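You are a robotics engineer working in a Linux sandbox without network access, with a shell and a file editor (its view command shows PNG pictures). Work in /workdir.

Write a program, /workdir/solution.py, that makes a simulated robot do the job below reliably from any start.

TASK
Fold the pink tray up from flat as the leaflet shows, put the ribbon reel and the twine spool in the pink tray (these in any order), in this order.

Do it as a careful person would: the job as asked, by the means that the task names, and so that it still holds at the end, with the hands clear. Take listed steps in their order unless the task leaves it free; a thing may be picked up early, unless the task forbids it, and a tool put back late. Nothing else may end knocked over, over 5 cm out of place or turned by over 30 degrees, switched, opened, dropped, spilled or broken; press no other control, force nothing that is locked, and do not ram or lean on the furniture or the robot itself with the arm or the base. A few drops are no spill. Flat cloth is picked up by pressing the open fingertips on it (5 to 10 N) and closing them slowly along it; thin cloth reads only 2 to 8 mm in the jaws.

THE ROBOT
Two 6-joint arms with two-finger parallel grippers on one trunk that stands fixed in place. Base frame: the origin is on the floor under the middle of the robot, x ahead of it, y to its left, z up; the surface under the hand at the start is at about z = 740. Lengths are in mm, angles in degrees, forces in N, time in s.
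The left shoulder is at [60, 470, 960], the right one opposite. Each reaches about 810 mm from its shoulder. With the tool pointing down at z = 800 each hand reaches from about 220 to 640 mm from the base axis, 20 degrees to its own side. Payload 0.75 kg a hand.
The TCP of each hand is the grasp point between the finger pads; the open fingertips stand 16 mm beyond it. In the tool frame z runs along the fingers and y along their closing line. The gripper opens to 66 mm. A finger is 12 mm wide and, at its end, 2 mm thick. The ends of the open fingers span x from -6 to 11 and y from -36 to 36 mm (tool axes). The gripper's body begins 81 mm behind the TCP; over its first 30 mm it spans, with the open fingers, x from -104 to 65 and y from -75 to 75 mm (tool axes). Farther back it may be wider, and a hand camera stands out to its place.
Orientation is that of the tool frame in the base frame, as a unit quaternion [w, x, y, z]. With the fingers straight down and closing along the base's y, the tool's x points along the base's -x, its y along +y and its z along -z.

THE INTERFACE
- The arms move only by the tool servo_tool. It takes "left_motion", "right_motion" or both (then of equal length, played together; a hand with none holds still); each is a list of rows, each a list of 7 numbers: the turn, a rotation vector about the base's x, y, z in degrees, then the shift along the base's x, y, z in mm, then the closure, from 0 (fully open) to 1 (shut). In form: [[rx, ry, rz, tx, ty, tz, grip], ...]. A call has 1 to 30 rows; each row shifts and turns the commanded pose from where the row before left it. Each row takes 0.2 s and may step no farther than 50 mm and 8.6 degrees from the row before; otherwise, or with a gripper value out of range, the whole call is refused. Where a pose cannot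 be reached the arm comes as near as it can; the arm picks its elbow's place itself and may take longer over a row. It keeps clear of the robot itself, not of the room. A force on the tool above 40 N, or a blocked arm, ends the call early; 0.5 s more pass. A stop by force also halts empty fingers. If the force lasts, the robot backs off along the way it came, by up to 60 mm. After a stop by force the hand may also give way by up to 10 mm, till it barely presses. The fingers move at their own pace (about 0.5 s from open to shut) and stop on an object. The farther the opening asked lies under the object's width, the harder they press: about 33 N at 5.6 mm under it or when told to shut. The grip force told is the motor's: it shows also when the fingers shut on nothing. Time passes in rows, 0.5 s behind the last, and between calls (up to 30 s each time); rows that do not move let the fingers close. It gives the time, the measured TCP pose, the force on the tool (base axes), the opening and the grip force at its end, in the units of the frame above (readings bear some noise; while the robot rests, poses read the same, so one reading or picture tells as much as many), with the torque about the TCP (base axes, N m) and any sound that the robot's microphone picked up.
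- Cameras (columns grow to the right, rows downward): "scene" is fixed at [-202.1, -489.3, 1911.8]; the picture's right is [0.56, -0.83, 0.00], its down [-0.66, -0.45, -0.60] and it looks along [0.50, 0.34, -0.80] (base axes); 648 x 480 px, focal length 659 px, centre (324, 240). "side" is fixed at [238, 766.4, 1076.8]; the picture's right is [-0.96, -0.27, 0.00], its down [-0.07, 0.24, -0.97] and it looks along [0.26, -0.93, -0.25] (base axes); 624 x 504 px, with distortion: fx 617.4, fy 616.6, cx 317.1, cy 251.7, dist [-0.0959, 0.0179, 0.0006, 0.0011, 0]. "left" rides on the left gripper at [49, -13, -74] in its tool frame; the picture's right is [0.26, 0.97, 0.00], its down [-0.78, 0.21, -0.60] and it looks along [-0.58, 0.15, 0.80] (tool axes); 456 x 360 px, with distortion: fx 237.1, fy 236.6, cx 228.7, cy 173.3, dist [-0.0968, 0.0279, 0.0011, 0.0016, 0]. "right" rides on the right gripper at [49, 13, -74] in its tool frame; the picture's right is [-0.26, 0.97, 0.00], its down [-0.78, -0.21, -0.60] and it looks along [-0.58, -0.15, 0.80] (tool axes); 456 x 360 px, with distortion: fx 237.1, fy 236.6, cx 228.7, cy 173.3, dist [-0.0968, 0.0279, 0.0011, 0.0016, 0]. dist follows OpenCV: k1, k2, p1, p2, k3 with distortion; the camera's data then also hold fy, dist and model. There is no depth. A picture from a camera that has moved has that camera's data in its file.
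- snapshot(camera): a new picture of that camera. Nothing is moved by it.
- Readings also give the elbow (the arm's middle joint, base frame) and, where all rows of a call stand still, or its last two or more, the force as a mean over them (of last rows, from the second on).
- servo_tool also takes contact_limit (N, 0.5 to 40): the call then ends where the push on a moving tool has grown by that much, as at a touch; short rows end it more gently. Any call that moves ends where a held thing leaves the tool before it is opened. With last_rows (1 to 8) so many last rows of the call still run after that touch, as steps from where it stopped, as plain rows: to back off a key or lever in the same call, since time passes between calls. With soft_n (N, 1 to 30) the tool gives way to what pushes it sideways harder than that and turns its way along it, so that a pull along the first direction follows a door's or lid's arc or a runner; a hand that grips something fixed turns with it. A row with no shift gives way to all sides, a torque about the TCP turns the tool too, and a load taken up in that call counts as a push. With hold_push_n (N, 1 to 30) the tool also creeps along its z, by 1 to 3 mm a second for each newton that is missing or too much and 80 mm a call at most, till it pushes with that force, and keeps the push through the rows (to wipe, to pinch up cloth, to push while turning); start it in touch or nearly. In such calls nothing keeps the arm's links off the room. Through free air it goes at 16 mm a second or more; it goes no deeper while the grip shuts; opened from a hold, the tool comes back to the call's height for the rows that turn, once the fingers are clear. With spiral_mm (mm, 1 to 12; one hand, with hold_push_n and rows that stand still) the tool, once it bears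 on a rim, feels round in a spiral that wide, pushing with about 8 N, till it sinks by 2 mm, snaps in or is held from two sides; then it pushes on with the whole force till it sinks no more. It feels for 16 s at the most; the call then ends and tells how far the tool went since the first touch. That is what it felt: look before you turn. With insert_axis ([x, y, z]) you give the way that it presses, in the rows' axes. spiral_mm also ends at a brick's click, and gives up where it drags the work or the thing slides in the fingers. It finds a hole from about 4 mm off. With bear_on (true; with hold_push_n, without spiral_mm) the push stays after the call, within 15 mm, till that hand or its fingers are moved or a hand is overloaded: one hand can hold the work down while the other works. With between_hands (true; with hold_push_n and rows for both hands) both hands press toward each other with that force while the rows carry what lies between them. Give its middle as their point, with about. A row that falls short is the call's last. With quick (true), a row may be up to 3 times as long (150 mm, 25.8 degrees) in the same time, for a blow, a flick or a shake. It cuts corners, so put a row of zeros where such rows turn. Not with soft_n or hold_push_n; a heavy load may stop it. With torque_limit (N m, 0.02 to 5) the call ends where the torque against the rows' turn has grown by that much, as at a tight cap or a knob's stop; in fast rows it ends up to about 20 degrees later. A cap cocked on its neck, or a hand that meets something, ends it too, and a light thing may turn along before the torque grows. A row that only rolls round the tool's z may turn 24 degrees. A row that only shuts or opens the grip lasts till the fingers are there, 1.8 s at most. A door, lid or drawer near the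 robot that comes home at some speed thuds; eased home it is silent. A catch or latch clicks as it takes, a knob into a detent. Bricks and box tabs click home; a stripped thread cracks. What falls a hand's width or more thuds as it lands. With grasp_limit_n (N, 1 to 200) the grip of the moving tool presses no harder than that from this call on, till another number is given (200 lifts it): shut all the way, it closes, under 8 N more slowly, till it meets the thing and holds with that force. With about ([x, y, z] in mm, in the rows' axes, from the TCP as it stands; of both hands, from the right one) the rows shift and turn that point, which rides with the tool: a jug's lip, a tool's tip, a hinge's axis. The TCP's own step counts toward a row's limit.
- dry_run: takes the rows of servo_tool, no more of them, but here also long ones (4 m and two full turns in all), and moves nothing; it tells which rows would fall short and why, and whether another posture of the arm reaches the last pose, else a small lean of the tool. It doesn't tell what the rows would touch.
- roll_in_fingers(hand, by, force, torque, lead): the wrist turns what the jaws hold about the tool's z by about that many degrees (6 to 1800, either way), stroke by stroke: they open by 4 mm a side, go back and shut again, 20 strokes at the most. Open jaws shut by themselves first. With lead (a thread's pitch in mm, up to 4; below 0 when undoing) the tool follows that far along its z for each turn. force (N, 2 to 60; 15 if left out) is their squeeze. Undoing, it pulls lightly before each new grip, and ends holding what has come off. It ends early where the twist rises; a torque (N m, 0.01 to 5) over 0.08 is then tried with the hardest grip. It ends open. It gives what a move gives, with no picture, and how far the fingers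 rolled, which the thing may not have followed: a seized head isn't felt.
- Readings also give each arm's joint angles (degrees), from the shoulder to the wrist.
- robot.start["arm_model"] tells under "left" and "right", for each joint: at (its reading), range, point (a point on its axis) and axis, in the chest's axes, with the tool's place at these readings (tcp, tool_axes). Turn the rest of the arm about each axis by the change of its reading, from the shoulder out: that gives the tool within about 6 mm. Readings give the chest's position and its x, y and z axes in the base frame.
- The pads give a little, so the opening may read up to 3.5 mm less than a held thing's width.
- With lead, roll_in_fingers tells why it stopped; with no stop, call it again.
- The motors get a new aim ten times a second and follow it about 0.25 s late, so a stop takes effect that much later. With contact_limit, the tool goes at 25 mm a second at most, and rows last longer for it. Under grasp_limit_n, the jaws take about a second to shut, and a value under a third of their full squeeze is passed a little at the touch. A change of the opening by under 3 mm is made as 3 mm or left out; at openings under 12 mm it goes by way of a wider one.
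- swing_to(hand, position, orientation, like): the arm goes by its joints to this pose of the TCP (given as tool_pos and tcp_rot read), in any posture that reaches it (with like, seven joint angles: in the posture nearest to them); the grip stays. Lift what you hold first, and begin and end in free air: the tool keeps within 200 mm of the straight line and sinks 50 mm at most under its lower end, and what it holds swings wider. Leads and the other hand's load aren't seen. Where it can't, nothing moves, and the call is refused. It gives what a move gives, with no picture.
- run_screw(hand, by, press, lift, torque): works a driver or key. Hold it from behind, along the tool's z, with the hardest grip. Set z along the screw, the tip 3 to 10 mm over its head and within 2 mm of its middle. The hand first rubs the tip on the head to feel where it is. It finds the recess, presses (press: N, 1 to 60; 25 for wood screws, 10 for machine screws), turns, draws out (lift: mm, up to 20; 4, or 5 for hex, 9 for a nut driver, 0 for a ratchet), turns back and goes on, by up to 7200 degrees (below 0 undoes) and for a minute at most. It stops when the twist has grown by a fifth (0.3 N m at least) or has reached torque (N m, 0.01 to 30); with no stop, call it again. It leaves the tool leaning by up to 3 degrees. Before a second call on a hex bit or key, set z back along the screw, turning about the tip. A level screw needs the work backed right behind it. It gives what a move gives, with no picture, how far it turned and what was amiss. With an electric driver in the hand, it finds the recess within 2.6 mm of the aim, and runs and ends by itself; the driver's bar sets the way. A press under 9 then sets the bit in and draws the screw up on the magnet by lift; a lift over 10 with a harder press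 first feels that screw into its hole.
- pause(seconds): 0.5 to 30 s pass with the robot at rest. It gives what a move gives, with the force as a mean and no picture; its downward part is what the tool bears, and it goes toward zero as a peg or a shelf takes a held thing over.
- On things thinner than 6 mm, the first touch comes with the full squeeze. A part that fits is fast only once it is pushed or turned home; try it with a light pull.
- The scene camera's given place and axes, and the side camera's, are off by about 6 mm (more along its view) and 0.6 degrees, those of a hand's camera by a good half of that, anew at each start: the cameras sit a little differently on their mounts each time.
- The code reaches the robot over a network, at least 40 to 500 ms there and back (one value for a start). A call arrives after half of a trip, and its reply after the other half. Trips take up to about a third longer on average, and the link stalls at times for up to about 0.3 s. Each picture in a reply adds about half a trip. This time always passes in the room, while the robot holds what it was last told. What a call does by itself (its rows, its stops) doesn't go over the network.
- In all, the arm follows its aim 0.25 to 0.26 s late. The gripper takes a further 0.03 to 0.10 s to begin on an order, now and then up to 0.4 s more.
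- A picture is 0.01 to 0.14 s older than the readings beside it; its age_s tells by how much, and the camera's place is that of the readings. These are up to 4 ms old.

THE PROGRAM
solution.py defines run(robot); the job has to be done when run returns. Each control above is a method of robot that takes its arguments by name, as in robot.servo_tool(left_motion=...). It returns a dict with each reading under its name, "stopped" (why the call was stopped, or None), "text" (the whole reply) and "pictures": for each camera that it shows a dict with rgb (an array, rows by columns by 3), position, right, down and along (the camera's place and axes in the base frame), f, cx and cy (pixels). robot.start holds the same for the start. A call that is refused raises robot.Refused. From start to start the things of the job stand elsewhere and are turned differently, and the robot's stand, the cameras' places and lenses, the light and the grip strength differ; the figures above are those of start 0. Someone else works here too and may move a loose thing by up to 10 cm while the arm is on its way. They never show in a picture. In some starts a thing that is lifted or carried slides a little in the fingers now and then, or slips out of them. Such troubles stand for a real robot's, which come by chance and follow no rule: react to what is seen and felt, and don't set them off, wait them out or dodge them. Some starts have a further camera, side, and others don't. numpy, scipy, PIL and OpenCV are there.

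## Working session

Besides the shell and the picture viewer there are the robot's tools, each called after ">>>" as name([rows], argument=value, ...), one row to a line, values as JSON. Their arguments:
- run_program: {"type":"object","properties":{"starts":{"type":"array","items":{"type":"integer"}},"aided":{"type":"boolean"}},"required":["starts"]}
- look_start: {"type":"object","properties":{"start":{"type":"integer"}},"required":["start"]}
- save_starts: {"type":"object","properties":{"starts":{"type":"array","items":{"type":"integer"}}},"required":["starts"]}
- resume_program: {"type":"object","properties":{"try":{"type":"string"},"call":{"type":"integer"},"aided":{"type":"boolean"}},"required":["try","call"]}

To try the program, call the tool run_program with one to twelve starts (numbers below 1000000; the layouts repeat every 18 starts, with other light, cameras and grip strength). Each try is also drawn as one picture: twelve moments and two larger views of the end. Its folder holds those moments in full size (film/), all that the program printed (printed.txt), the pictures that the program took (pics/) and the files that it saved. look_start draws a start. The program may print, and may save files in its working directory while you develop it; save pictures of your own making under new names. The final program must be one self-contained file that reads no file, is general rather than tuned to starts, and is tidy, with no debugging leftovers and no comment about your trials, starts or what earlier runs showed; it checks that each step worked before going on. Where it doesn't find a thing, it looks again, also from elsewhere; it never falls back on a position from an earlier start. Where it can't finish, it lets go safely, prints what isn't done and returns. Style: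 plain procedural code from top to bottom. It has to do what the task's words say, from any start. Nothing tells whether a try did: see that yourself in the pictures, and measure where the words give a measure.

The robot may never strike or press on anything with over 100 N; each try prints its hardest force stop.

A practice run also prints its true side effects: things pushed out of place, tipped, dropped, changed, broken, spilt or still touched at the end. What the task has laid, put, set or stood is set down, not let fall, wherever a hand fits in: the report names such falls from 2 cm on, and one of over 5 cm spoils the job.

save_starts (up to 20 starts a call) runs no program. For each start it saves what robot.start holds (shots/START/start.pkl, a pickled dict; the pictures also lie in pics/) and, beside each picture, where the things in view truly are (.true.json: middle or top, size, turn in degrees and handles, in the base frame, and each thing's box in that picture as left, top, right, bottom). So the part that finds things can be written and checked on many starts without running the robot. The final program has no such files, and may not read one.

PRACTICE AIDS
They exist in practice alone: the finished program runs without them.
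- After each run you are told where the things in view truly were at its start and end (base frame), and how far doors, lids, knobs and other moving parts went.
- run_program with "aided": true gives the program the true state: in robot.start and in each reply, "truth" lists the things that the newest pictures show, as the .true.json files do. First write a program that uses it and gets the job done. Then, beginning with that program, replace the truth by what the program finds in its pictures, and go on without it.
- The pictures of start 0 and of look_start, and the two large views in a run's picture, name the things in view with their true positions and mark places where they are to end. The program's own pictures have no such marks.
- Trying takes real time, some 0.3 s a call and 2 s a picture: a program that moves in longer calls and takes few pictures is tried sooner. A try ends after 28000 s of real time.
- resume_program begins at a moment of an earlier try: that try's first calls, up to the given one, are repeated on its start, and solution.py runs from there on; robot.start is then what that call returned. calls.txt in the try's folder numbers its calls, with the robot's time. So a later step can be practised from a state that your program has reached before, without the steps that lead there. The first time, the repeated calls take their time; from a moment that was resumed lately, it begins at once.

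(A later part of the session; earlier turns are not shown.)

```bash
cd /workdir; ls; ls dev dev/p; wc -l dev/p/*.py dev/*.py; cat dev/mk.sh; cat dev/p/a_base.py
```

```text
dev
pics
runs
shots
solution.py
start0
tmp
dev:
__pycache__
body.py
chk.py
e2.py
ex.py
fold.py
harness.py
kin.py
m.py
main.py
mk.sh
offline.py
p
rep.py
steps.py
vis0.py
vis1.py

dev/p:
a_base.py
b_vision.py
c_calib.py
   261 dev/p/a_base.py
   197 dev/p/b_vision.py
   140 dev/p/c_calib.py
    15 dev/body.py
    20 dev/chk.py
   124 dev/e2.py
   118 dev/ex.py
   123 dev/fold.py
    53 dev/harness.py
    51 dev/kin.py
    16 dev/m.py
   598 dev/main.py
    20 dev/offline.py
    13 dev/rep.py
    90 dev/steps.py
    18 dev/vis0.py
    66 dev/vis1.py
  1923 total
#!/bin/bash
cat /workdir/dev/p/[a-z]_*.py > /workdir/dev/main.py
"""Fold the pink roll-end tray from its flat blank, then put the ribbon reel and the twine spool in it.

Lengths are in mm, angles in degrees, forces in N. Work on the tray is given in a hand's own tray
axes (v, u, z): v across the tray away from the robot, u along it toward that hand's side, z up
from the table.
"""
from types import SimpleNamespace

import cv2
import numpy as np
from scipy import ndimage
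from scipy.optimize import least_squares
from scipy.spatial.transform import Rotation

HANDS = ('left', 'right')
SIDE = {'left': 1, 'right': -1}
OTHER = {'left': 'right', 'right': 'left'}
FAR, NEAR = 1, -1
TABLE = 740.0
NO_PUSH = (0, 0, 0)

# The arms: joint axes and links from the shoulder out, joint ranges, stiffness (N m / rad), friction (degrees).
SHOULDER = {hand: np.array([60.0, 470.0 * SIDE[hand], 960.0]) for hand in HANDS}
LINKS = np.array([[0, 0, 0], [59.5, 0, 300], [0, 0, 200], [0, 0, 100], [0, 0, 104.7], [0, 0, 95]])
LINK_MASS = np.array([0.8, 0.79, 0.32, 0.41, 0.9])
JOINT_LOW = np.array([-175, -104, 2, -175, -105, -175])
JOINT_HIGH = np.array([175, 70, 178, 175, 126, 175])
STIFFNESS = np.array([85, 210, 210, 30, 65, 10.4])
FRICTION = np.array([0.23, 0.24, 0.35, 0.1, 0.11, 0.39])
FULL_GAP = 66.0
TIP_DEPTH = 16.5
FINGER_CORNER = np.array([8.0, 33.3, 16.0])

# The blank: hinge lines, panel sizes and outlines.
HALF_CARD = 1.5
WALL_HINGE, WALL_HEIGHT = 66.44, 58.5
EAR_HINGE = 105.0
OUTER_HINGE, TOP_HINGE, INNER_HINGE, FLAP_END = 108.23, 166.27, 173.16, 230.1
EAR_OUTLINE = [(69.5, EAR_HINGE), (122.9, EAR_HINGE), (120.5, 142.7), (107, 168.1), (71, 168.1)]
INNER_OUTLINE = [(64.1, INNER_HINGE), (61, FLAP_END), (47, FLAP_END), (44, 233), (26, 233), (23, FLAP_END)]
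SLOT_OUTLINE = [(21.4, 99.9), (48.9, 99.9), (48.9, 104.5), (21.4, 104.5)]
POSE = ('x', 'y', 'z', 'pitch', 'roll', 'yaw')

# What the program knows: the robot, its last reply, the two arms and the tray's pose and hinge angles.
world = SimpleNamespace(robot=None, reply=None, arms={}, tray={})


class Trouble(Exception):
    """A move was stopped, or a step did not work."""


# ---------------------------------------------------------------- geometry

def sin(degrees):
    return np.sin(np.radians(degrees))


def cos(degrees):
    return np.cos(np.radians(degrees))


def unit(vector):
    return np.asarray(vector, float) / np.linalg.norm(vector)


def turn(vector):
    """Rotation matrix of a rotation vector in degrees."""
    return cv2.Rodrigues(np.radians(np.asarray(vector, float)))[0]


def turn_vector(matrix):
    return Rotation.from_matrix(matrix).as_rotvec(degrees=True)


def transform(rotation, shift):
    matrix = np.eye(4)
    matrix[:3, :3], matrix[:3, 3] = rotation, shift
    return matrix


def pose_matrix(pose):
    return transform(turn(pose[3:]), pose[:3])


def pose_vector(matrix):
    return np.r_[matrix[:3, 3], turn_vector(matrix[:3, :3])]


def pose_of(tray):
    return np.array([tray[name] for name in POSE])


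# ---------------------------------------------------------------- the arms

def forward(hand, joints):
    """The TCP's place and axes, and each joint's place and axis."""
    twist, bend = np.array([0, 0, -SIDE[hand]]), np.array([0, 1, 0])
    place, rotation, pivots, axes = SHOULDER[hand], np.eye(3), [], []
    for axis, link, angle in zip((twist, bend, bend, twist, bend, twist), LINKS, joints):
        pivots.append(place)
        axes.append(rotation @ axis)
        rotation = rotation @ turn(axis * angle)
        place = place + rotation @ link
    return place, rotation, np.array(pivots), np.array(axes)


def inverse(hand, place, rotation):
    """The joint angles that put the TCP there, with the elbow up and the forearm least twisted."""
    upper, fore = np.linalg.norm(LINKS[1]), LINKS[2:4, 2].sum()
    wrist = place - LINKS[4:, 2].sum() * rotation[:, 2] - SHOULDER[hand]
    span = np.linalg.norm(wrist)
    if span > upper + fore - 1:
        raise Trouble(f'the {hand} hand cannot reach {place.round()}')
    heading, slope = np.degrees([np.arctan2(wrist[1], wrist[0]), np.arccos(wrist[2] / span)])
    at_shoulder = np.degrees(np.arccos((upper ** 2 + span ** 2 - fore ** 2) / (2 * upper * span)))
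    at_wrist = np.degrees(np.arccos((fore ** 2 + span ** 2 - upper ** 2) / (2 * fore * span)))
    shoulder = slope - at_shoulder - np.degrees(np.arctan2(LINKS[1, 0], LINKS[1, 2]))
    rest = (turn([0, 0, heading]) @ turn([0, slope + at_wrist, 0])).T @ rotation
    twist, bend, roll = np.degrees([np.arctan2(rest[1, 2], rest[0, 2]), np.arccos(np.clip(rest[2, 2], -1, 1)),
                                    np.arctan2(rest[2, 1], -rest[2, 0])])
    sign = -SIDE[hand]
    return np.array([sign * heading, shoulder, slope + at_wrist - shoulder, sign * twist, bend, sign * roll])


def command_for(hand, joints, motion, push):
    """The pose to ask for, so that the soft, miscalibrated arm ends at these joints and pushes so."""
    place, rotation, pivots, axes = forward(hand, joints)
    centres = np.array([0.3 * pivots[1] + 0.7 * pivots[2], (pivots[2] + pivots[3]) / 2, (pivots[3] + pivots[4]) / 2,
                        0.4 * pivots[4] + 0.6 * pivots[5], place + rotation @ [-20, 0, -105]])
    weights = np.outer(LINK_MASS, [0, 0, -9.81e-3])
    load = np.array([axes[j] @ np.cross(centres - pivots[j], weights)[max(j - 1, 0):].sum(0) for j in range(6)])
    sag = np.array([0, 0.106, 0.13, 0.45, 0.15, 0]) * load - [0, 0.09, 0, 0, 0, 0]
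    drag = (FRICTION + np.array([0, 0.046, 0.016, 0, 0, 0]) * abs(load)) * np.clip(motion / 0.06, -1, 1)
    tip = place + rotation @ tip_offset(hand)
    give = np.degrees(np.cross(axes, tip - pivots) @ push / 1000 / STIFFNESS)
    return forward(hand, joints - world.arms[hand].errors[:6] - sag + drag + give)[:2]


def read_joints(hand):
    return np.delete(world.reply[hand + '_joint angles'], 2)


def tip_offset(hand):
    """The fingertip that the waypoints steer, in tool axes."""
    arm = world.arms[hand]
    return np.array([arm.tip_x, arm.finger * (arm.gap / 2 + 1), TIP_DEPTH])


def own_axes(hand):
    """Origin and axes (v, u, z) of a hand's own tray frame."""
    tray = world.tray
    return np.array([tray['x'], tray['y'], TABLE]), turn([0, 0, tray['yaw']]) * [1, SIDE[hand], 1]


def aim(camera, lean_v=0, lean_u=0):
    """Closing and pointing directions of a hand whose camera stands out that far round from v toward u,
    and which leans toward v and u by these angles."""
    closing = np.array([-sin(camera), cos(camera), 0])
    return closing, -unit([np.tan(np.radians(lean_v)), np.tan(np.radians(lean_u)), 1])


def tool_axes(hand, directions):
    axes = own_axes(hand)[1]
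    closing, pointing = -SIDE[hand] * axes @ directions[0], axes @ directions[1]
    closing = unit(closing - pointing * (closing @ pointing))
    return np.array([np.cross(closing, pointing), closing, pointing]).T


def steer(hand, tip_x=4, toward=None):
    """Let the waypoints steer the tip of the finger that lies toward a direction, or the middle of both."""
    arm = world.arms[hand]
    arm.tip_x = tip_x
    arm.finger = 0 if toward is None else np.sign(arm.rotation[:, 1] @ own_axes(hand)[1] @ toward)


def swing(hand, at, directions):
    """Swing through free air so that the middle of the fingertips ends there."""
    arm = world.arms[hand]
    origin, axes = own_axes(hand)
    steer(hand)
    rotation = tool_axes(hand, directions)
    place = origin + axes @ at - rotation @ tip_offset(hand)
    joints = inverse(hand, place, rotation)
    sent = command_for(hand, joints, joints - arm.joints, np.zeros(3))
    quaternion = np.roll(Rotation.from_matrix(sent[1]).as_quat(), 1)
    try:
        world.reply = world.robot.swing_to(hand=hand, position=sent[0].tolist(), orientation=quaternion.tolist(),
                                           like=np.insert(joints - arm.errors[:6], 2, 0).tolist())
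    except world.robot.Refused as refusal:
        raise Trouble(str(refusal))
    arm.place, arm.rotation, arm.joints, arm.push, arm.sent = place, rotation, joints, np.zeros(3), sent
    if world.reply['stopped']:
        raise Trouble(world.reply['stopped'])


def leg(hand, waypoint):
    """Start and change of a hand's tip, gap and push, and its start axes and turn, up to a waypoint."""
    arm = world.arms[hand]
    origin, axes = own_axes(hand)
    start = np.r_[arm.place + arm.rotation @ tip_offset(hand), arm.gap, arm.push]
    tip = origin + axes @ waypoint['at'] if 'at' in waypoint else start[:3]
    push = axes @ waypoint['push'] if 'push' in waypoint else arm.push
    end = np.r_[tip + axes @ waypoint.get('by', np.zeros(3)), waypoint.get('gap', arm.gap), push]
    rotation = tool_axes(hand, waypoint['aim']) if 'aim' in waypoint else arm.rotation
    return start, end - start, arm.rotation, turn_vector(rotation @ arm.rotation.T)


def row(hand, state, rotation):
    """The servo row that takes a hand on to this tip, gap, push and rotation."""
    arm = world.arms[hand]
    arm.gap, arm.push, arm.rotation = state[3], state[4:], rotation
    arm.place = state[:3] - rotation @ tip_offset(hand)
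    joints = inverse(hand, arm.place, rotation)
    sent = command_for(hand, joints, joints - arm.joints, arm.push)
    step = np.r_[turn_vector(sent[1] @ arm.sent[1].T), sent[0] - arm.sent[0], np.clip(1 - arm.gap / FULL_GAP, 0, 1)]
    arm.joints, arm.sent = joints, sent
    return step.round(4).tolist()


def move_both(ways, step=30, **options):
    """Take one or both hands through equally many waypoints. A waypoint may give the tip's place (at) or
    shift (by), the hand's aim, the gap and the push; what it leaves out stays. Gives the sounds heard."""
    rows = {hand: [] for hand in ways}
    for waypoints in zip(*ways.values()):
        legs = {hand: leg(hand, waypoint) for hand, waypoint in zip(ways, waypoints)}
        count = int(np.ceil(max(max(np.linalg.norm(change[:3]) / step, abs(change[3] * world.arms[hand].finger) / 8,
                                    np.linalg.norm(change[4:]) / 6, np.linalg.norm(spin) / 7, 1) - 1e-6
                                for hand, (_, change, _, spin) in legs.items())))
        for hand, (start, change, rotation, spin) in legs.items():
            for part in np.arange(1, count + 1) / count:
                rows[hand].append(row(hand, start + change * part, turn(spin * part) @ rotation))
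    heard = ''
    for first in range(0, len(next(iter(rows.values()))), 30):
        try:
            world.reply = world.robot.servo_tool(**{hand + '_motion': rows[hand][first:first + 30] for hand in rows}, **options)
        except world.robot.Refused as refusal:
            raise Trouble(str(refusal))
        if world.reply['stopped'] or 'out of reach' in world.reply['text']:
            raise Trouble(world.reply['stopped'] or 'a move fell short')
        heard += str(world.reply.get('heard', ''))
    return heard


def move(hand, waypoints, step=30, **options):
    return move_both({hand: waypoints}, step, **options)


def work(hand, waypoints, step=6):
    """Move one hand while the other, which holds the tray down, braces it against the pushes."""
    down = world.arms[OTHER[hand]].push[2]
    braces = [{'push': (-point['push'][0], point['push'][1], down)} if 'push' in point else {} for point in waypoints]
    return move_both({hand: waypoints, OTHER[hand]: braces}, step)


def set_gap(hand, gap, **options):
    """Open or close the fingers about their middle."""
    arm = world.arms[hand]
    finger, arm.finger = arm.finger, 0
    if gap != arm.gap or options:
        move(hand, [{'gap': gap}] * 3, **options)
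    arm.finger = finger
```

```bash
cd /workdir; cat dev/p/b_vision.py; cat dev/p/c_calib.py
```

```text
# ---------------------------------------------------------------- seeing the tray

def mirrored(outline):
    return outline + [(-v, u) for v, u in outline[::-1]]


def make_panels():
    """The blank's panels, parents first: name, parent, a point on the hinge, its axis, and the outline."""
    panels = [('base', None, (0, 0, 0), (0, 0, 0), mirrored([(WALL_HINGE, -OUTER_HINGE), (WALL_HINGE, OUTER_HINGE)]))]
    for side in (FAR, NEAR):
        edge = WALL_HINGE + WALL_HEIGHT
        outline = [(WALL_HINGE, -EAR_HINGE), (edge, -EAR_HINGE), (edge, EAR_HINGE), (WALL_HINGE, EAR_HINGE)]
        panels.append((('wall', side), 'base', (side * WALL_HINGE, 0, 0), (0, -side, 0), np.array(outline) * [side, 1]))
    for hand, end in SIDE.items():
        chain = [(('outer', hand), 'base', OUTER_HINGE, mirrored([(67.5, OUTER_HINGE), (67.5, TOP_HINGE)])),
                 (('top', hand), ('outer', hand), TOP_HINGE, mirrored([(64.1, TOP_HINGE), (64.1, INNER_HINGE)])),
                 (('inner', hand), ('top', hand), INNER_HINGE, mirrored(INNER_OUTLINE))]
        chain += [(('ear', side, hand), ('wall', side), EAR_HINGE, np.array(EAR_OUTLINE) * [side, 1]) for side in (FAR, NEAR)]
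        panels += [(name, parent, (0, end * hinge, 0), (end, 0, 0), np.array(outline) * [1, end])
                   for name, parent, hinge, outline in chain]
    return [SimpleNamespace(name=name, parent=parent, hinge=np.array(hinge), axis=np.array(axis), outline=np.array(outline))
            for name, parent, hinge, axis, outline in panels]


def edge_samples(outline, spacing):
    """Points along an outline, each with the direction out of it."""
    following = np.roll(outline, -1, 0)
    sense = np.sign((outline[:, 0] * following[:, 1] - outline[:, 1] * following[:, 0]).sum())
    samples = []
    for start, end in zip(outline, following):
        count, along = int(np.linalg.norm(end - start) / spacing), unit(end - start)
        samples += [[*(start + (end - start) * (k + 0.5) / count), sense * along[1], -sense * along[0]] for k in range(count)]
    return np.array(samples)


PANELS = make_panels()
HINGES = [panel.name for panel in PANELS[1:]]
RIMS = np.array([[number, *sample] for number, panel in enumerate(PANELS) for sample in edge_samples(panel.outline, 6)])
SLOTS = np.array([[0, *sample * [1, 1, -1, -1]] for v in (1, -1) for u in (1, -1)
                  for sample in edge_samples(np.array(SLOT_OUTLINE) * [v, u], 4.4)])


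def place_panels(tray):
    """Each panel's transform from the flat blank's mid-plane to the base frame."""
    frames = {None: pose_matrix(pose_of(tray)) @ transform(np.eye(3), [0, 0, HALF_CARD])}
    for panel in PANELS:
        rotation = turn(panel.axis * tray.get(panel.name, 0))
        frames[panel.name] = frames[panel.parent] @ transform(rotation, panel.hinge - rotation @ panel.hinge)
    return np.array([frames[panel.name] for panel in PANELS])


def camera_mount(hand, errors):
    """A hand camera's transform in the tool frame. An arm's errors are six of its joint readings,
    and three each of its camera's place and turn."""
    side = SIDE[hand]
    axes = np.array([[0.2564 * side, -0.7756, -0.5768], [0.9666, 0.2057 * side, 0.153 * side], [0, -0.5968, 0.8024]])
    return transform(turn(errors[9:]) @ axes, errors[6:9] + [48.55, -12.93 * side, -73.8])


def camera_pose(hand, joints, errors):
    place, rotation = forward(hand, joints + errors[:6])[:2]
    return transform(rotation, place) @ camera_mount(hand, errors)


def take_view(hand):
    """A hand camera's picture, undistorted, with its colours reckoned against the table's."""
    arm = world.arms[hand]
    shot = world.robot.snapshot(camera=hand)['pictures'][hand]
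    lens = np.array([[shot['f'], 0, shot['cx'] - 0.5], [0, shot.get('fy', shot['f']), shot['cy'] - 0.5], [0, 0, 1]])
    rgb = cv2.undistort(np.asarray(shot['rgb'], np.float32), lens, np.array(shot.get('dist', np.zeros(5))))
    if arm.balance is None:
        bright = rgb[rgb[..., 1] > np.percentile(rgb[..., 1], 70)]
        arm.balance = np.median(bright[:, 1:2] / (bright + 1e-3), axis=0)
    rgb = rgb * arm.balance
    soft = cv2.GaussianBlur(rgb, (0, 0), 0.8) + 4
    red, blue = np.log(soft[..., 0] / soft[..., 1]), np.log(soft[..., 2] / soft[..., 1])
    dark = cv2.morphologyEx((rgb.max(2) < 85).astype(np.uint8), cv2.MORPH_OPEN, np.ones((7, 7), np.uint8))
    dark = cv2.dilate(dark, np.ones((5, 5), np.uint8))
    pink = (red > 0.17) & (red < 1) & (blue > -0.1)
    joints = read_joints(hand)
    return SimpleNamespace(hand=hand, joints=joints, camera=camera_pose(hand, joints, arm.errors), lens=lens, rgb=rgb,
                           red=red, blue=blue, dark=dark, votes=(np.where(pink, 1, -1) * (1 - dark)).astype(np.float32))


def pixels(view, points):
    """Pixels of points in the camera's axes."""
    return points[..., :2] / np.maximum(points[..., 2:], 1) * view.lens[[0, 1], [0, 1]] + view.lens[:2, 2]


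def facing_panels(view, tray):
    """Each panel's transform from the face that the camera sees to the camera's axes."""
    frames = np.linalg.inv(view.camera) @ place_panels(tray)
    normals = frames[:, :3, 2]
    frames[:, :3, 3] -= HALF_CARD * normals * np.sign((normals * frames[:, :3, 3]).sum(1))[:, None]
    return frames[:, :3][:, :, [0, 1, 3]]


def silhouette(view, tray, first=0):
    """The pixels that the tray's panels cover, from the one with that number on."""
    mask = np.zeros(view.votes.shape, np.uint8)
    for panel, frame in list(zip(PANELS, facing_panels(view, tray)))[first:]:
        corners = panel.outline @ frame[:, :2].T + frame[:, 2]
        ahead = []
        for start, end in zip(corners, np.roll(corners, -1, 0)):
            if start[2] > 20:
                ahead.append(start)
            if (start[2] > 20) != (end[2] > 20):
                ahead.append(start + (end - start) * (20 - start[2]) / (end[2] - start[2]))
        if ahead:
            cv2.fillPoly(mask, [(pixels(view, np.array(ahead)) * 8).round().astype(np.int32)], 1, shift=3)
    return mask


def cover(view, tray):
    """Pink pixels less other pixels under the tray's silhouette."""
    return float((silhouette(view, tray) * view.votes).sum())


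def sample_points(view, tray, samples):
    """Points on panels (panel number, v, u) in the camera's axes."""
    frames = facing_panels(view, tray)[samples[:, 0].astype(int)]
    return np.einsum('nij,nj->ni', frames[:, :, :2], samples[:, 1:3]) + frames[:, :, 2]


def read(image, spots, order=0, outside=0):
    return ndimage.map_coordinates(image, [spots[..., 1], spots[..., 0]], order=order, cval=outside)


def find_edges(view, tray, reach):
    """Search so many pixels to either side of the tray's outline for where the pink ends.
    Gives the samples found, their pixels and normals, and how many were looked for."""
    samples = np.vstack([RIMS, SLOTS])
    points = sample_points(view, tray, samples)
    spots = pixels(view, points)
    along = pixels(view, sample_points(view, tray, samples[:, :3] + samples[:, [0, 4, 3]] * [0, 1, -1])) - spots
    along /= np.linalg.norm(along, axis=1)[:, None] + 1e-9
    normals = along[:, ::-1] * [1, -1]
    outward = pixels(view, sample_points(view, tray, samples[:, :3] + samples[:, [0, 3, 4]] * [0, 1, 1])) - spots
    normals *= np.sign((outward * normals).sum(1))[:, None]
    beside = spots + 3 * normals
    hidden = np.where(np.arange(len(samples)) < len(RIMS), read(silhouette(view, tray), beside, outside=1),
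                      read(silhouette(view, tray, 1), beside, outside=1))
    keep = (points[:, 2] > 25) & (hidden == 0) & (read(view.dark, spots, outside=1) == 0)
    samples, spots, along, normals = samples[keep], spots[keep], along[keep], normals[keep]

    offsets = np.arange(-reach - 2, reach + 2.1, 0.5)
    lines = spots[:, None] + normals[:, None] * offsets[:, None]
    pinkness = view.rgb[..., 0] - view.rgb[..., 1]
    profiles = sum(read(pinkness, lines + k * along[:, None], 1) for k in (-1, 0, 1)) / 3
    drops = -2 * ndimage.gaussian_filter1d(profiles, 1.5, axis=1, order=1)
    drops[ndimage.maximum_filter1d(read(view.dark, lines, outside=1), 7, axis=1) > 0] = 0
    drops[:, :3] = drops[:, -3:] = 0
    best = np.argmax(drops * (1 - 0.3 * abs(offsets) / (reach + 2)), axis=1).clip(1, len(offsets) - 2)
    before, peak, after = (drops[np.arange(len(best)), best + k] for k in (-1, 0, 1))
    shift = offsets[best] + 0.5 * np.clip(0.5 * (before - after) / np.minimum(before - 2 * peak + after, -1e-6), -1, 1)
    good = (peak > 4) & (before > 0) & (after > 0)
    return samples[good], (spots + normals * shift[:, None])[good], normals[good], len(samples)


def fit_tray(view, tray, spreads, reaches):
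    """Fit the tray's outline to a view, changing the values that spreads names by about so much.
    Gives the tray, the covariance of those values and the share of the outline that matches."""
    names, spread = list(spreads), np.array(list(spreads.values()), float)
    start = values = np.array([tray[name] for name in names], float)
    for reach in reaches:
        samples, spots, normals, sought = find_edges(view, {**tray, **dict(zip(names, values))}, reach)

        def misfit(trial):
            drawn = pixels(view, sample_points(view, {**tray, **dict(zip(names, trial))}, samples))
            return np.r_[((drawn - spots) * normals).sum(1), (trial - start) / spread * max(reach / 2, 2)]

        result = least_squares(misfit, values, loss='cauchy', f_scale=max(reach / 5, 0.7), max_nfev=15)
        values = result.x
    match = (abs(result.fun[:len(samples)]) < 1.5).sum() / max(sought, 40)
    covariance = np.linalg.inv(result.jac.T @ result.jac / 4 + np.diag(0.1 / spread ** 2))
    return {**tray, **dict(zip(names, values))}, covariance, match


def search_tray(view, tray):
    """The tray, folded as given, slid and turned on the table to where it covers most pink."""
    cell, size = 5.0, 300
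    corner = np.array([400, 0]) - cell * size / 2
    ground = np.linalg.inv(view.camera)[:3] @ np.array([[cell, 0, corner[0]], [0, cell, corner[1]], [0, 0, TABLE], [0, 0, 1]])
    grid = np.dstack([*np.meshgrid(np.arange(size), np.arange(size)), np.ones((size, size))]) @ ground.T
    votes = read(view.votes, pixels(view, grid)) * (grid[..., 2] > 20)
    best = (-np.inf, tray)
    for yaw in range(-60, 61, 4):
        stamp = np.zeros((111, 111), np.uint8)
        for panel, frame in zip(PANELS, place_panels({**tray, **dict(zip(POSE, (0, 0, 0, 0, 0, yaw)))})):
            corners = panel.outline @ frame[:2, :2].T + frame[:2, 3]
            cv2.fillPoly(stamp, [(corners / cell + 55).round().astype(np.int32)], 1)
        _, score, _, spot = cv2.minMaxLoc(cv2.filter2D(votes, -1, stamp.astype(np.float32), borderType=cv2.BORDER_CONSTANT))
        if score > best[0]:
            best = (score, {**tray, **dict(zip(POSE, (*(corner + cell * np.array(spot)), TABLE, 0, 0, yaw)))})
    return best[1]


# ---------------------------------------------------------------- calibrating the arms on the flat blank

# Looks for calibrating: the fingertips' place (v, u, z) and the hand's aim.
FIRST_LOOKS = [((-20, 120, 260), (180, 10, 0)), ((0, 190, 200), (90, 0, 10)), ((-50, 130, 140), (130, -15, 0)),
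               ((0, 130, 130), (180, 0, 20))]
CLOSE_LOOKS = [((0, 170, 130), (90, 0, 15)), ((60, 130, 80), (90, 15, 0)), ((-60, 130, 80), (90, -15, 0)),
               ((-20, 190, 55), (90, 0, 25)), ((-60, 140, 60), (150, -8, 5)), ((-40, 180, 60), (180, 0, 20)),
               ((-40, 120, 90), (180, -10, -15)), ((0, 110, 100), (225, 0, 5)), ((0, 90, 110), (270, 0, 15))]
LOOSE = dict(zip(POSE, (20, 20, 20, 6, 6, 6)))


def sight_blank(view):
    """Where the flat blank seems to lie in a view, with the covariance of that; None if it isn't made out."""
    fits = [fit_tray(view, world.tray, LOOSE, (20, 12, 6, 4, 3))]
    if fits[0][2] < 0.7:
        fits.append(fit_tray(view, search_tray(view, world.tray), LOOSE, (30, 20, 12, 6, 4, 3)))
    tray, covariance, match = max(fits, key=lambda fit: fit[2])
    if match < 0.6:
        return None
    weight = np.linalg.inv(np.linalg.cholesky(covariance + np.diag([1, 1, 1, 0.3, 0.3, 0.3]) ** 2))
    return SimpleNamespace(hand=view.hand, joints=view.joints, camera=view.camera, pose=pose_of(tray), weight=weight)


def corner_pixels(view, errors):
    """Where the two open fingertips' corners show in a view, given the errors of the camera's mount."""
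    into_camera = np.linalg.inv(camera_mount(view.hand, errors))
    return pixels(view, np.array([[*FINGER_CORNER * [1, side, 1], 1] for side in (1, -1)]) @ into_camera[:3].T)


def sight_fingertips(view):
    """Note the fingertips' corners in the brightest of all the hand's views so far: only the fingers stay dark."""
    arm = world.arms[view.hand]
    arm.brightest = np.maximum(arm.brightest, view.rgb.mean(2))
    corners = []
    for side, expected in zip((1, -1), corner_pixels(view, np.zeros(12))):
        column, line = expected.round().astype(int) - 28
        patch = cv2.resize(arm.brightest[line:line + 56, column:column + 56], None, fx=4, fy=4, interpolation=cv2.INTER_CUBIC)
        dark, bright = np.percentile(patch, [3, 60])
        lines, columns = np.nonzero(patch < (dark + bright) / 2)
        apex = np.argmin(0.55 * side * columns + 0.83 * lines)
        corners.append([column + (columns[apex] - 1.5) / 4, line + (lines[apex] - 1.5) / 4])
    arm.fingertips = SimpleNamespace(hand=view.hand, lens=view.lens, corners=np.array(corners))


def adjust(series):
    """Find the arms' errors and the blank's places that explain all sightings best.
    The blank lay still during each series. Gives the worst misfit in the last one."""
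    spread = np.tile([4] * 6 + [4] * 3 + [0.4] * 3, 2)

    def misfit(values):
        errors = dict(zip(HANDS, values[:24].reshape(2, 12)))
        parts = [values[:24] / spread]
        for hand in HANDS:
            tips = world.arms[hand].fingertips
            if tips:
                parts.append((corner_pixels(tips, errors[hand]) - tips.corners).ravel() / 0.7)
        for sightings, (x, y, yaw) in zip(series, values[24:].reshape(-1, 3)):
            for seen in sightings:
                camera = camera_pose(seen.hand, seen.joints, errors[seen.hand])
                pose = pose_vector(seen.camera @ np.linalg.inv(camera) @ pose_matrix([x, y, TABLE, 0, 0, yaw]))
                parts.append(seen.weight @ (pose - seen.pose))
        return np.concatenate(parts)

    start = np.concatenate([world.arms[hand].errors for hand in HANDS] + [sightings[-1].pose[[0, 1, 5]] for sightings in series])
    result = least_squares(misfit, start, loss='soft_l1', f_scale=2, max_nfev=20)
    for hand, errors in zip(HANDS, result.x[:24].reshape(2, 12)):
        world.arms[hand].errors = errors
    world.tray.update(zip(('x', 'y', 'yaw'), result.x[-3:]))
    return abs(result.fun[-6 * len(series[-1]):]).max()


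def above(hand, x, y, z):
    """A point over the table, given in the base frame's x and y, in a hand's own tray axes."""
    origin, axes = own_axes(hand)
    return axes.T @ (np.array([x, y, TABLE + z]) - origin)


def square_aim(hand, camera, lean_v=0, lean_u=0):
    """Like aim, but reckoned from the robot's axes, however the tray lies."""
    back = turn([0, 0, -SIDE[hand] * world.tray['yaw']])
    return tuple(back @ direction for direction in aim(camera, lean_v, lean_u))


def park(hand):
    swing(hand, above(hand, 390, SIDE[hand] * 340, 240), square_aim(hand, 180, 5, 0))


def calibrate(looks, series):
    """Look at the flat blank with each hand from several sides, adding a series of sightings."""
    for _ in range(3):
        sightings = []
        for hand in HANDS:
            side = SIDE[hand]
            middle = max(side * world.tray['y'], -30)
            for (v, u, z), angles in looks:
                swing(hand, above(hand, 385 + v, side * (middle + u), z), square_aim(hand, *angles))
                view = take_view(hand)
                sight_fingertips(view)
                seen = sight_blank(view)
                if seen:
                    sightings.append(seen)
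                    worst = adjust(series + [sightings])
            park(hand)
        if all(sum(seen.hand == hand for seen in sightings) >= len(looks) / 2 for hand in HANDS) and worst < 10:
            series.append(sightings)
            return
    raise Trouble('the flat blank was not made out')


def drag_tray(x, y):
    """Slide the blank to that place and square to the robot, with both hands pressing on its end flaps."""
    for hand in HANDS:
        set_gap(hand, 0)
        swing(hand, (0, 150, 110), aim(100, -10, 25))
    move_both({hand: [{'at': (0, 150, 15)}] for hand in HANDS})
    move_both({hand: [{'at': (0, 150, 3)}, {'push': (0, 0, -6)}] for hand in HANDS}, step=5)
    start, goal = pose_of(world.tray), np.array([x, y, TABLE, 0, 0, 0])
    ways = {hand: [] for hand in HANDS}
    for part in np.linspace(0, 1, 7)[1:]:
        pose = start + (goal - start) * part
        for hand in HANDS:
            spot = pose_matrix(pose) @ [0, SIDE[hand] * 150, 0, 1]
            back = turn([0, 0, SIDE[hand] * (pose[5] - start[5])])
            ways[hand].append({'at': above(hand, *spot[:2], 3), 'aim': [back @ way for way in aim(100, -10, 25)]})
    move_both(ways, step=10)
    world.tray.update(zip(POSE, goal))
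    move_both({hand: [{'push': NO_PUSH}, {'by': (0, 0, 110)}, {'at': (0, 230, 170), 'gap': FULL_GAP}] for hand in HANDS})


def begin(robot):
    world.robot, world.reply = robot, robot.start
    world.tray = {**dict(zip(POSE, (400, 0, TABLE, 0, 0, 0))), **dict.fromkeys(HINGES, 0)}
    for hand in HANDS:
        joints = read_joints(hand)
        place, rotation = forward(hand, joints)[:2]
        world.arms[hand] = SimpleNamespace(errors=np.zeros(12), joints=joints, place=place, rotation=rotation, push=np.zeros(3),
                                           sent=(place, rotation), gap=FULL_GAP, tip_x=4, finger=0, balance=None,
                                           brightest=0, fingertips=None)
```

```bash
cd /workdir; cat dev/fold.py; cat dev/harness.py; cat solution.py
```

```text
from e2 import *
SG={'left':1,'right':-1}; OT={'left':'right','right':'left'}
Z3=np.zeros(3); P=21
def sind(a): return np.sin(np.radians(a))
def cosd(a): return np.cos(np.radians(a))
def tand(a): return np.tan(np.radians(a))
def settip(h,x,side=0):
    a=S.a[h]; a.side=side; a.tip=np.array([x,side*(33*(1-a.g)+1),18.5])
def grip(h,g):
    a=S.a[h]; a.side=0; go(**{h:[wp(g=float(g))]*3})
def sideof(R,d): return np.sign(R[:,1]@V(*d))
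def hold(k,x,y,tilt=25,P=P):
    R=T(-SG[k]*90,tilt,180); grip(k,1); settip(k,-1)
    swing(k,W(x,y,120),R); go(**{k:[wp(W(x,y,12))]})
    go(**{k:[wp(W(x,y,3)),wp(f=V(0,0,-P))]},step=5)
def unhold(k):
    go(**{k:[wp(f=Z3),wp(d=V(0,0,120)),wp(d=V(0,SG[k]*120,0))]})
def both(h,ws,step=6):
    k=OT[h]; p=S.a[k].f[2]; go(**{h:ws,k:[wp() if w['f'] is None else wp(f=np.array([0,0,p])-w['f']*[1,1,0]) for w in ws]},step=step)
def mom(a): return min(a,.44*a+7.3)
def nudge(h,R,d,at,hinge,L,a0,to,N,K,tilt,rate=1.5):
    """d outward direction (tray frame), at lateral offset vector"""
    d=np.array(d,float); up=np.array([0,0,1.]); o=min(L*sind(a0),12)
    def pt(u,z): return W(*(at+d*u+up*z))
    def edge(a): return pt(hinge+L*cosd(a)+1.5*sind(a)-o*sind(tilt),1.5+L*sind(a)-1.5*cosd(a)-o*cosd(tilt))
    def frc(a,n,t): return V(*(-d*(n*cosd(a)+t*sind(a))+up*(t*cosd(a)-n*sind(a))))
    e=edge(a0); D=V(*d); dn=V(0,0,-4.)*(L*sind(a0)<12)
    go(**{h:[wp(e+6*D+[0,0,10],R,f=Z3)]})
    both(h,[wp(e+5*D+[0,0,4]),wp(e+5*D),wp(f=dn),wp(e+2*D,f=dn-2*D),wp(e-D,f=dn-3*D),wp(f=dn-N*.7*D),wp(f=dn-N*D),wp()]); st('in',[h])
    both(h,[wp(f=dn*(1-i/2)-N*D) for i in (1,2)]+[wp(edge(a),f=frc(a,N,K*min(a-a0,mom(a))/L)) for a in np.arange(a0+rate,to+.1,rate)]); st(f'to{to:.0f}',[h])
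    both(h,[wp(edge(to)+frc(to,-10,0),f=Z3),wp(edge(to)+frc(to,-18,0)),wp(edge(to/2)+frc(to/2,-18,0))],step=12); st('free',[])
def wall(s,h,lean=0,tilt=8,N=10,K=4.5,top=156):
    k=OT[h]; g=SG[h]; key='f' if s>0 else 'n'; fix()
    y=max(-90,-85-frame()[0][1]); hold(k,-s*30,y+40)
    def Rt(t,l=20): return frm([g,0,0],[-s*tand(t),-g*tand(l),-1])
    def pt(a,y,r,o=0): return W(s*(66.4+r*cosd(a)+o*sind(a)),y,1.5+r*sind(a)-o*cosd(a))
    def frc(a,n,t): return V(-s*(n*cosd(a)+t*sind(a)),0,-n*sind(a)+t*cosd(a))
    R=Rt(tilt,lean); grip(h,0); settip(h,4+5*(lean>3),sideof(R,[s,0,0]))
    swing(h,W(s*125,y,90),R)
    for i in range(4):
        a0=max(angles()[key],0)
        if a0>11: break
        fix(); nudge(h,R,[s,0,0],np.array([0,y,0]),66.4,58.5,a0,34+a0,N,K,tilt)
    else: raise RuntimeError('no lift')
    fix(); ws=[]
    for a in np.arange(a0,top+.1,3):
        t=np.interp(a,[40,130],[tilt,30]); tq=K*min(mom(a),a-a0)
        p=pt(a,y,58.5,1.5)+12*V(-s*sind(t),0,-cosd(t)) if a<90-t else pt(a,y,46.5,1.5)
        ws.append((a,wp(p,Rt(t,np.interp(a,[30,90],[lean,20])),f=frc(a,np.interp(a,[a0,a0+5,40,70],[2,5,5,0]),tq/np.interp(a,[70,90],[58,46.5])))))
    go(**{h:[wp(ws[0][1]['p']+V(s*8,0,0))]})
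    for lo,hi in ((0,92),(92,180)):
        w=[x for x in ws if lo<=x[0]<hi]; both(h,[x[1] for x in w]); st(f'fold{w[-1][0]:.0f}',[h])
    both(h,[wp(pt(a,y,46.5,1.5),f=frc(a,0,K*max(a-90,0)/46.5)) for a in np.arange(top-6,69,-6)])
    go(**{h:[wp(d=V(0,0,70)),wp(d=V(0,g*130,0))]}); unhold(k); st('done',[])
def ear(s,h,top=158,r=40,zt=34,th=84):
    g=SG[h]; fix(); key='e'+('L' if g>0 else 'R')+('f' if s>0 else 'n'); a0=angles()[key]
    def pose(a,dz=0):
        up=np.array([s*cosd(th),0,sind(th)]); inw=np.array([-s*sind(th),0,cosd(th)]); e=np.array([0,g,0])*cosd(a)+inw*sind(a)
        x=-s*e*np.array([1,1,0]); x=unit(x); x=-x; z=np.array([0,0,-1.])
        return W(*(np.array([s*66.4,g*105,1.5])+up*zt+e*r+[0,0,dz])),frame()[1]@np.array([x,np.cross(z,x),z]).T
    grip(h,1-40/66); settip(h,4); p,R=pose(a0,90); swing(h,p,R)
    go(**{h:[wp(*pose(a0))]}); grip(h,1-7/66); st('fork',[h])
    for lo,hi in ((a0,45),(45,95),(95,top)):
        go(**{h:[wp(*pose(a)) for a in np.linspace(lo,hi,10)[1:]]}); st(f'ear{hi}',[h])
    go(**{h:[wp(*pose(a)) for a in np.linspace(top,85,10)[1:]]}); grip(h,1-25/66)
    go(**{h:[wp(d=V(0,0,80))]}); st('eardone',[])
def chain(o,c,r):
    e=lambda a:np.array([cosd(a),sind(a)])
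    return np.array([108.2,1.5])+58*e(o)+6.9*e(o+c/2)+r*e(o+c)+1.5*e(o+c-90)
def endlift(h,tilt=20):
    g=SG[h]; K='L' if g>0 else 'R'; fix()
    R=frm([0,g,0],[0,-g*tand(tilt),-1]); R=R if R[0,0]<0 else R@Rz(180)
    grip(h,0); settip(h,4,sideof(R,[0,g,0])); swing(h,W(0,g*236,110),R)
    for i in range(3):
        A=angles(); a0=max(A[K+'t']+A[K+'i']+2*A[K+'o'],0)
        if a0>15: break
        fix(); nudge(h,R,[0,g,0],Z3,170,60.1,a0,72,6,1.5,tilt,rate=3)
    go(**{h:wp(d=V(0,g*10,50))})
def roll(h,r=33,rf=42,up=3,tf=-20):
    g=SG[h]; K='L' if g>0 else 'R'; fix(); A=angles(); o0,c0=A[K+'o'],A[K+'t']+A[K+'i']
    def Rt(t): R=frm([0,g,0],[0,-g*tand(t),-1]); return R if R[0,0]<0 else R@Rz(180)
    def p(q): return W(0,g*q[0],max(q[1],3))
    grip(h,1); settip(h,4,sideof(Rt(40),[0,-g,0])); ws=[]
    for k in np.linspace(0,1,25):
        o=o0+(92-o0)*k; c=c0+(58-c0)*k; t=np.interp(o,[30,92],[40,20])
        q=chain(o,c,r) if o+c>110-t else chain(o,c,57)-(57-r)*np.array([sind(t-20),cosd(t-20)])
        ws.append(wp(p(q),Rt(t),g=np.interp(o,[45,85],[1,.1])))
    go(**{h:[wp(ws[0]['p']+V(0,g*25,20),Rt(40)),wp(ws[0]['p']+V(0,g*20,0))]})
    both(h,ws,8); st('up',[h])
    both(h,[wp(p(chain(92,c,r)),Rt(np.interp(c,[58,135],[20,3]))) for c in (66,74,82,90)]); st('c90',[h])
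    def fin(c):
        q=chain(90,c,np.interp(c,[90,120],[r,rf]))+[0,np.interp(c,[120,160],[0,up])]; t=np.interp(c,[90,150],[13,tf])
        gap=(110.5-q[0])*cosd(t)+max(-t,0)*np.radians(1)*(61-q[1])-1
        return wp(p(q),Rt(t),g=float(np.clip(1-gap/66,.1,1)))
    for cs in ((100,110,120),(128,135,142),(150,158),(165,170),(175,180)):
        both(h,[fin(c) for c in cs]); st(f'c{cs[-1]}',[h])
    grip(h,1); st('shut',[h])
def rt(h,t): g=SG[h]; R=frm([0,g,0],[0,-g*tand(t),-1]); return R if R[0,0]<0 else R@Rz(180)
def drag(goal,u=130):
    fix(); c,F,yaw=frame()
    for h in H: settip(h,9); swing(h,W(0,SG[h]*u,110),T(-SG[h]*80,20))
    go(**{h:[wp(g=1.),wp(W(0,SG[h]*u,12))] for h in H})
    go(**{h:[wp(W(0,SG[h]*u,3)),wp(f=V(0,0,-3))] for h in H},step=5)
    ways={h:[] for h in H}; d=unit(goal-c)*1.5
    for k in np.linspace(0,1,7)[1:]:
        for h in H:
            r=Rz(-yaw*k); ways[h].append(wp(c+(goal-c)*k+r@F@[0,SG[h]*u,3],r@S.a[h].R,f=V(0,0,-3)+d))
    go(**ways,step=10); st('dragged')
    go(**{h:[wp(f=np.zeros(3)),wp(d=V(0,0,110))] for h in H}); fix()
def refold(s,h,tops,K=4.5,dwell=0):
    k=OT[h]; g=SG[h]; key='f' if s>0 else 'n'; fix()
    y=max(-90,-85-frame()[0][1]); hold(k,-s*30,y+40,P=16)
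    def Rt(t,l=20): return frm([g,0,0],[-s*tand(t),-g*tand(l),-1])
    def pt(a,y,r,o=0): return W(s*(66.4+r*cosd(a)+o*sind(a)),y,1.5+r*sind(a)-o*cosd(a))
    def frc(a,n,t): return V(-s*(n*cosd(a)+t*sind(a)),0,-n*sind(a)+t*cosd(a))
    R=Rt(20); grip(h,0); settip(h,9,sideof(R,[s,0,0]))
    swing(h,pt(65,y,46.5)+[0,0,70],R); go(**{h:wp(pt(65,y,46.5))})
    for top,dw in tops:
        a0=angles()[key]
        both(h,[wp(pt(a,y,46.5,1.5),Rt(np.interp(a,[80,130],[20,30])),f=frc(a,0,K*max(a-a0,0)/46.5)) for a in np.linspace(72,top,25)]); st(f'fold{top}',[h])
        if dw: upd(S.rb.pause(seconds=dw)); st('dwell',[h])
        both(h,[wp(pt(a,y,46.5,1.5),Rt(np.interp(a,[80,130],[20,30])),f=frc(a,0,K*max(a-90,0)/46.5)) for a in np.linspace(top-6,66,15)]); st('rest',[])
    go(**{h:[wp(d=V(0,0,70)),wp(d=V(0,g*130,0))]}); unhold(k); st('done',[])
"""Dev wrapper: logs replies and program state so that any call can be resumed or studied."""
import sys, pickle, glob, re, copy, time, numpy as np
sys.path.insert(0,'/workdir/dev')
import main as M
np.set_printoptions(precision=1,suppress=True,linewidth=220)
T={}; D={'n':0,'t0':time.time()}
class Wrap:
    def __init__(s,rb): s.rb=rb; s.start=rb.start; s.Refused=rb.Refused; note(rb.start)
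    def __getattr__(s,name):
        def call(**kw):
            keep('pre') if name=='snapshot' else None
            r=getattr(s.rb,name)(**kw); note(r)
            if name=='snapshot':
                D['n']+=1; c=kw['camera']
                pickle.dump(dict(pic=r['pictures'][c],cam=c,reply={k:v for k,v in M.world.reply.items() if k not in('truth','pictures')},truth=dict(T),arms=M.world.arms,tray=M.world.tray),open(f"v{D['n']:03d}.pkl",'wb'))
            else:
                with open('replies.pkl','ab') as f: pickle.dump((name,{k:v for k,v in r.items() if k not in('truth','pictures')},dict(T),M.world.arms,M.world.tray),f)
                if r.get('heard'): print('  heard',r['heard'])
                if r.get('stopped'): print('  STOP',r['stopped'][:110])
            return r
        return call
def note(r):
    for t in r.get('truth',[]): T[t['name'].replace('pink tray ','')]=t
def keep(tag):
    w=M.world
    with open('states.pkl','ab') as f: pickle.dump((tag,w.reply['clock'],{k:v for k,v in vars(w).items() if k not in('robot','reply')},dict(T)),f)
def mark(tag): keep(tag); print(f"MARK {tag} t{M.world.reply['clock']:.1f} real{time.time()-D['t0']:.0f}")
def resume(rb,run):
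    M.begin(rb); f=open(glob.glob(f'/workdir/runs/{run}*/states.pkl')[0],'rb')
    while True:
        try: e=pickle.load(f)
        except EOFError: break
        if e[1]<=rb.start['clock']+.05: best=e
    print('resumed',best[0],best[1],rb.start['clock']); vars(M.world).update(best[2]); T.update(best[3]); note(rb.start)
def true_tray(T=T):
    if 'pink tray' not in T: return {}
    t=T['pink tray']; flip=t['yaw']<0; o={'x':t['centre'][0],'y':t['centre'][1],'yaw':t['yaw']+(90 if flip else -90)}
    sd={'right':'left','left':'right'} if not flip else {'right':'right','left':'left'}; fb={'front':1,'back':-1} if not flip else {'front':-1,'back':1}
    for n,t in T.items():
        if 'now' not in t: continue
        k=n.split()
        if k[1]=='wall' and k[0] in fb: o['wall',fb[k[0]]]=t['now']
        elif k[-1]=='ear': o['ear',fb[k[1]],sd[k[0]]]=t['now']
        else: o[{'outer':'outer','wall':'top','inner':'inner'}[k[1]],sd[k[0]]]=t['now']
    return o
def short(n): return n if isinstance(n,str) else ''.join({1:'f',-1:'n'}.get(p) or (p[0].upper() if p in M.HANDS else p[0]) for p in n)
def show(tray,names=None): return ' '.join(f'{short(n)}={tray[n]:.0f}' for n in (names or tray) if n in tray and (names or abs(tray[n])>=.6))
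def st(tag='',hand=None):
    w=M.world; s=f"{tag} t{w.reply['clock']:.0f} "+show(true_tray())
    if hand:
        a=w.arms[hand]; p,R=M.forward(hand,M.read_joints(hand)+a.errors[:6])[:2]; o,A=M.own_axes(hand); k=M.tip_offset(hand)
        s+=f" |{hand[0]} {(A.T@(p+R@k-o)).round()} e{(A.T@(p+R@k-a.place-a.rotation@k)).round()} F{(A.T@w.reply[hand+'_contact_force']).round()} g{w.reply[hand+'_finger_gap']:.0f}"
    print(re.sub(r'\.([ \]])',r'\1',re.sub(r'\[ +','[',re.sub(r' +',' ',s))))
import sys; sys.path.insert(0,'/workdir/dev')
from harness import *
def run(robot):
    M.begin(Wrap(robot)); w=M.world; series=[]
    for h in M.HANDS: M.park(h); M.take_view(h)
    M.calibrate(M.FIRST_LOOKS,series); print(len(series[-1]),M.pose_of(w.tray),show(true_tray()),'\n',*[w.arms[h].errors for h in M.HANDS]); mark('cal1')
    M.drag_tray(np.clip(w.tray['x']-10,335,385),0); st('dragged'); mark('drag')
    M.calibrate(M.CLOSE_LOOKS,series); print(len(series[-1]),M.adjust(series),M.pose_of(w.tray),show(true_tray()),'\n',*[w.arms[h].errors for h in M.HANDS]); mark('cal2')
    pickle.dump(series,open('series.pkl','wb'))
```

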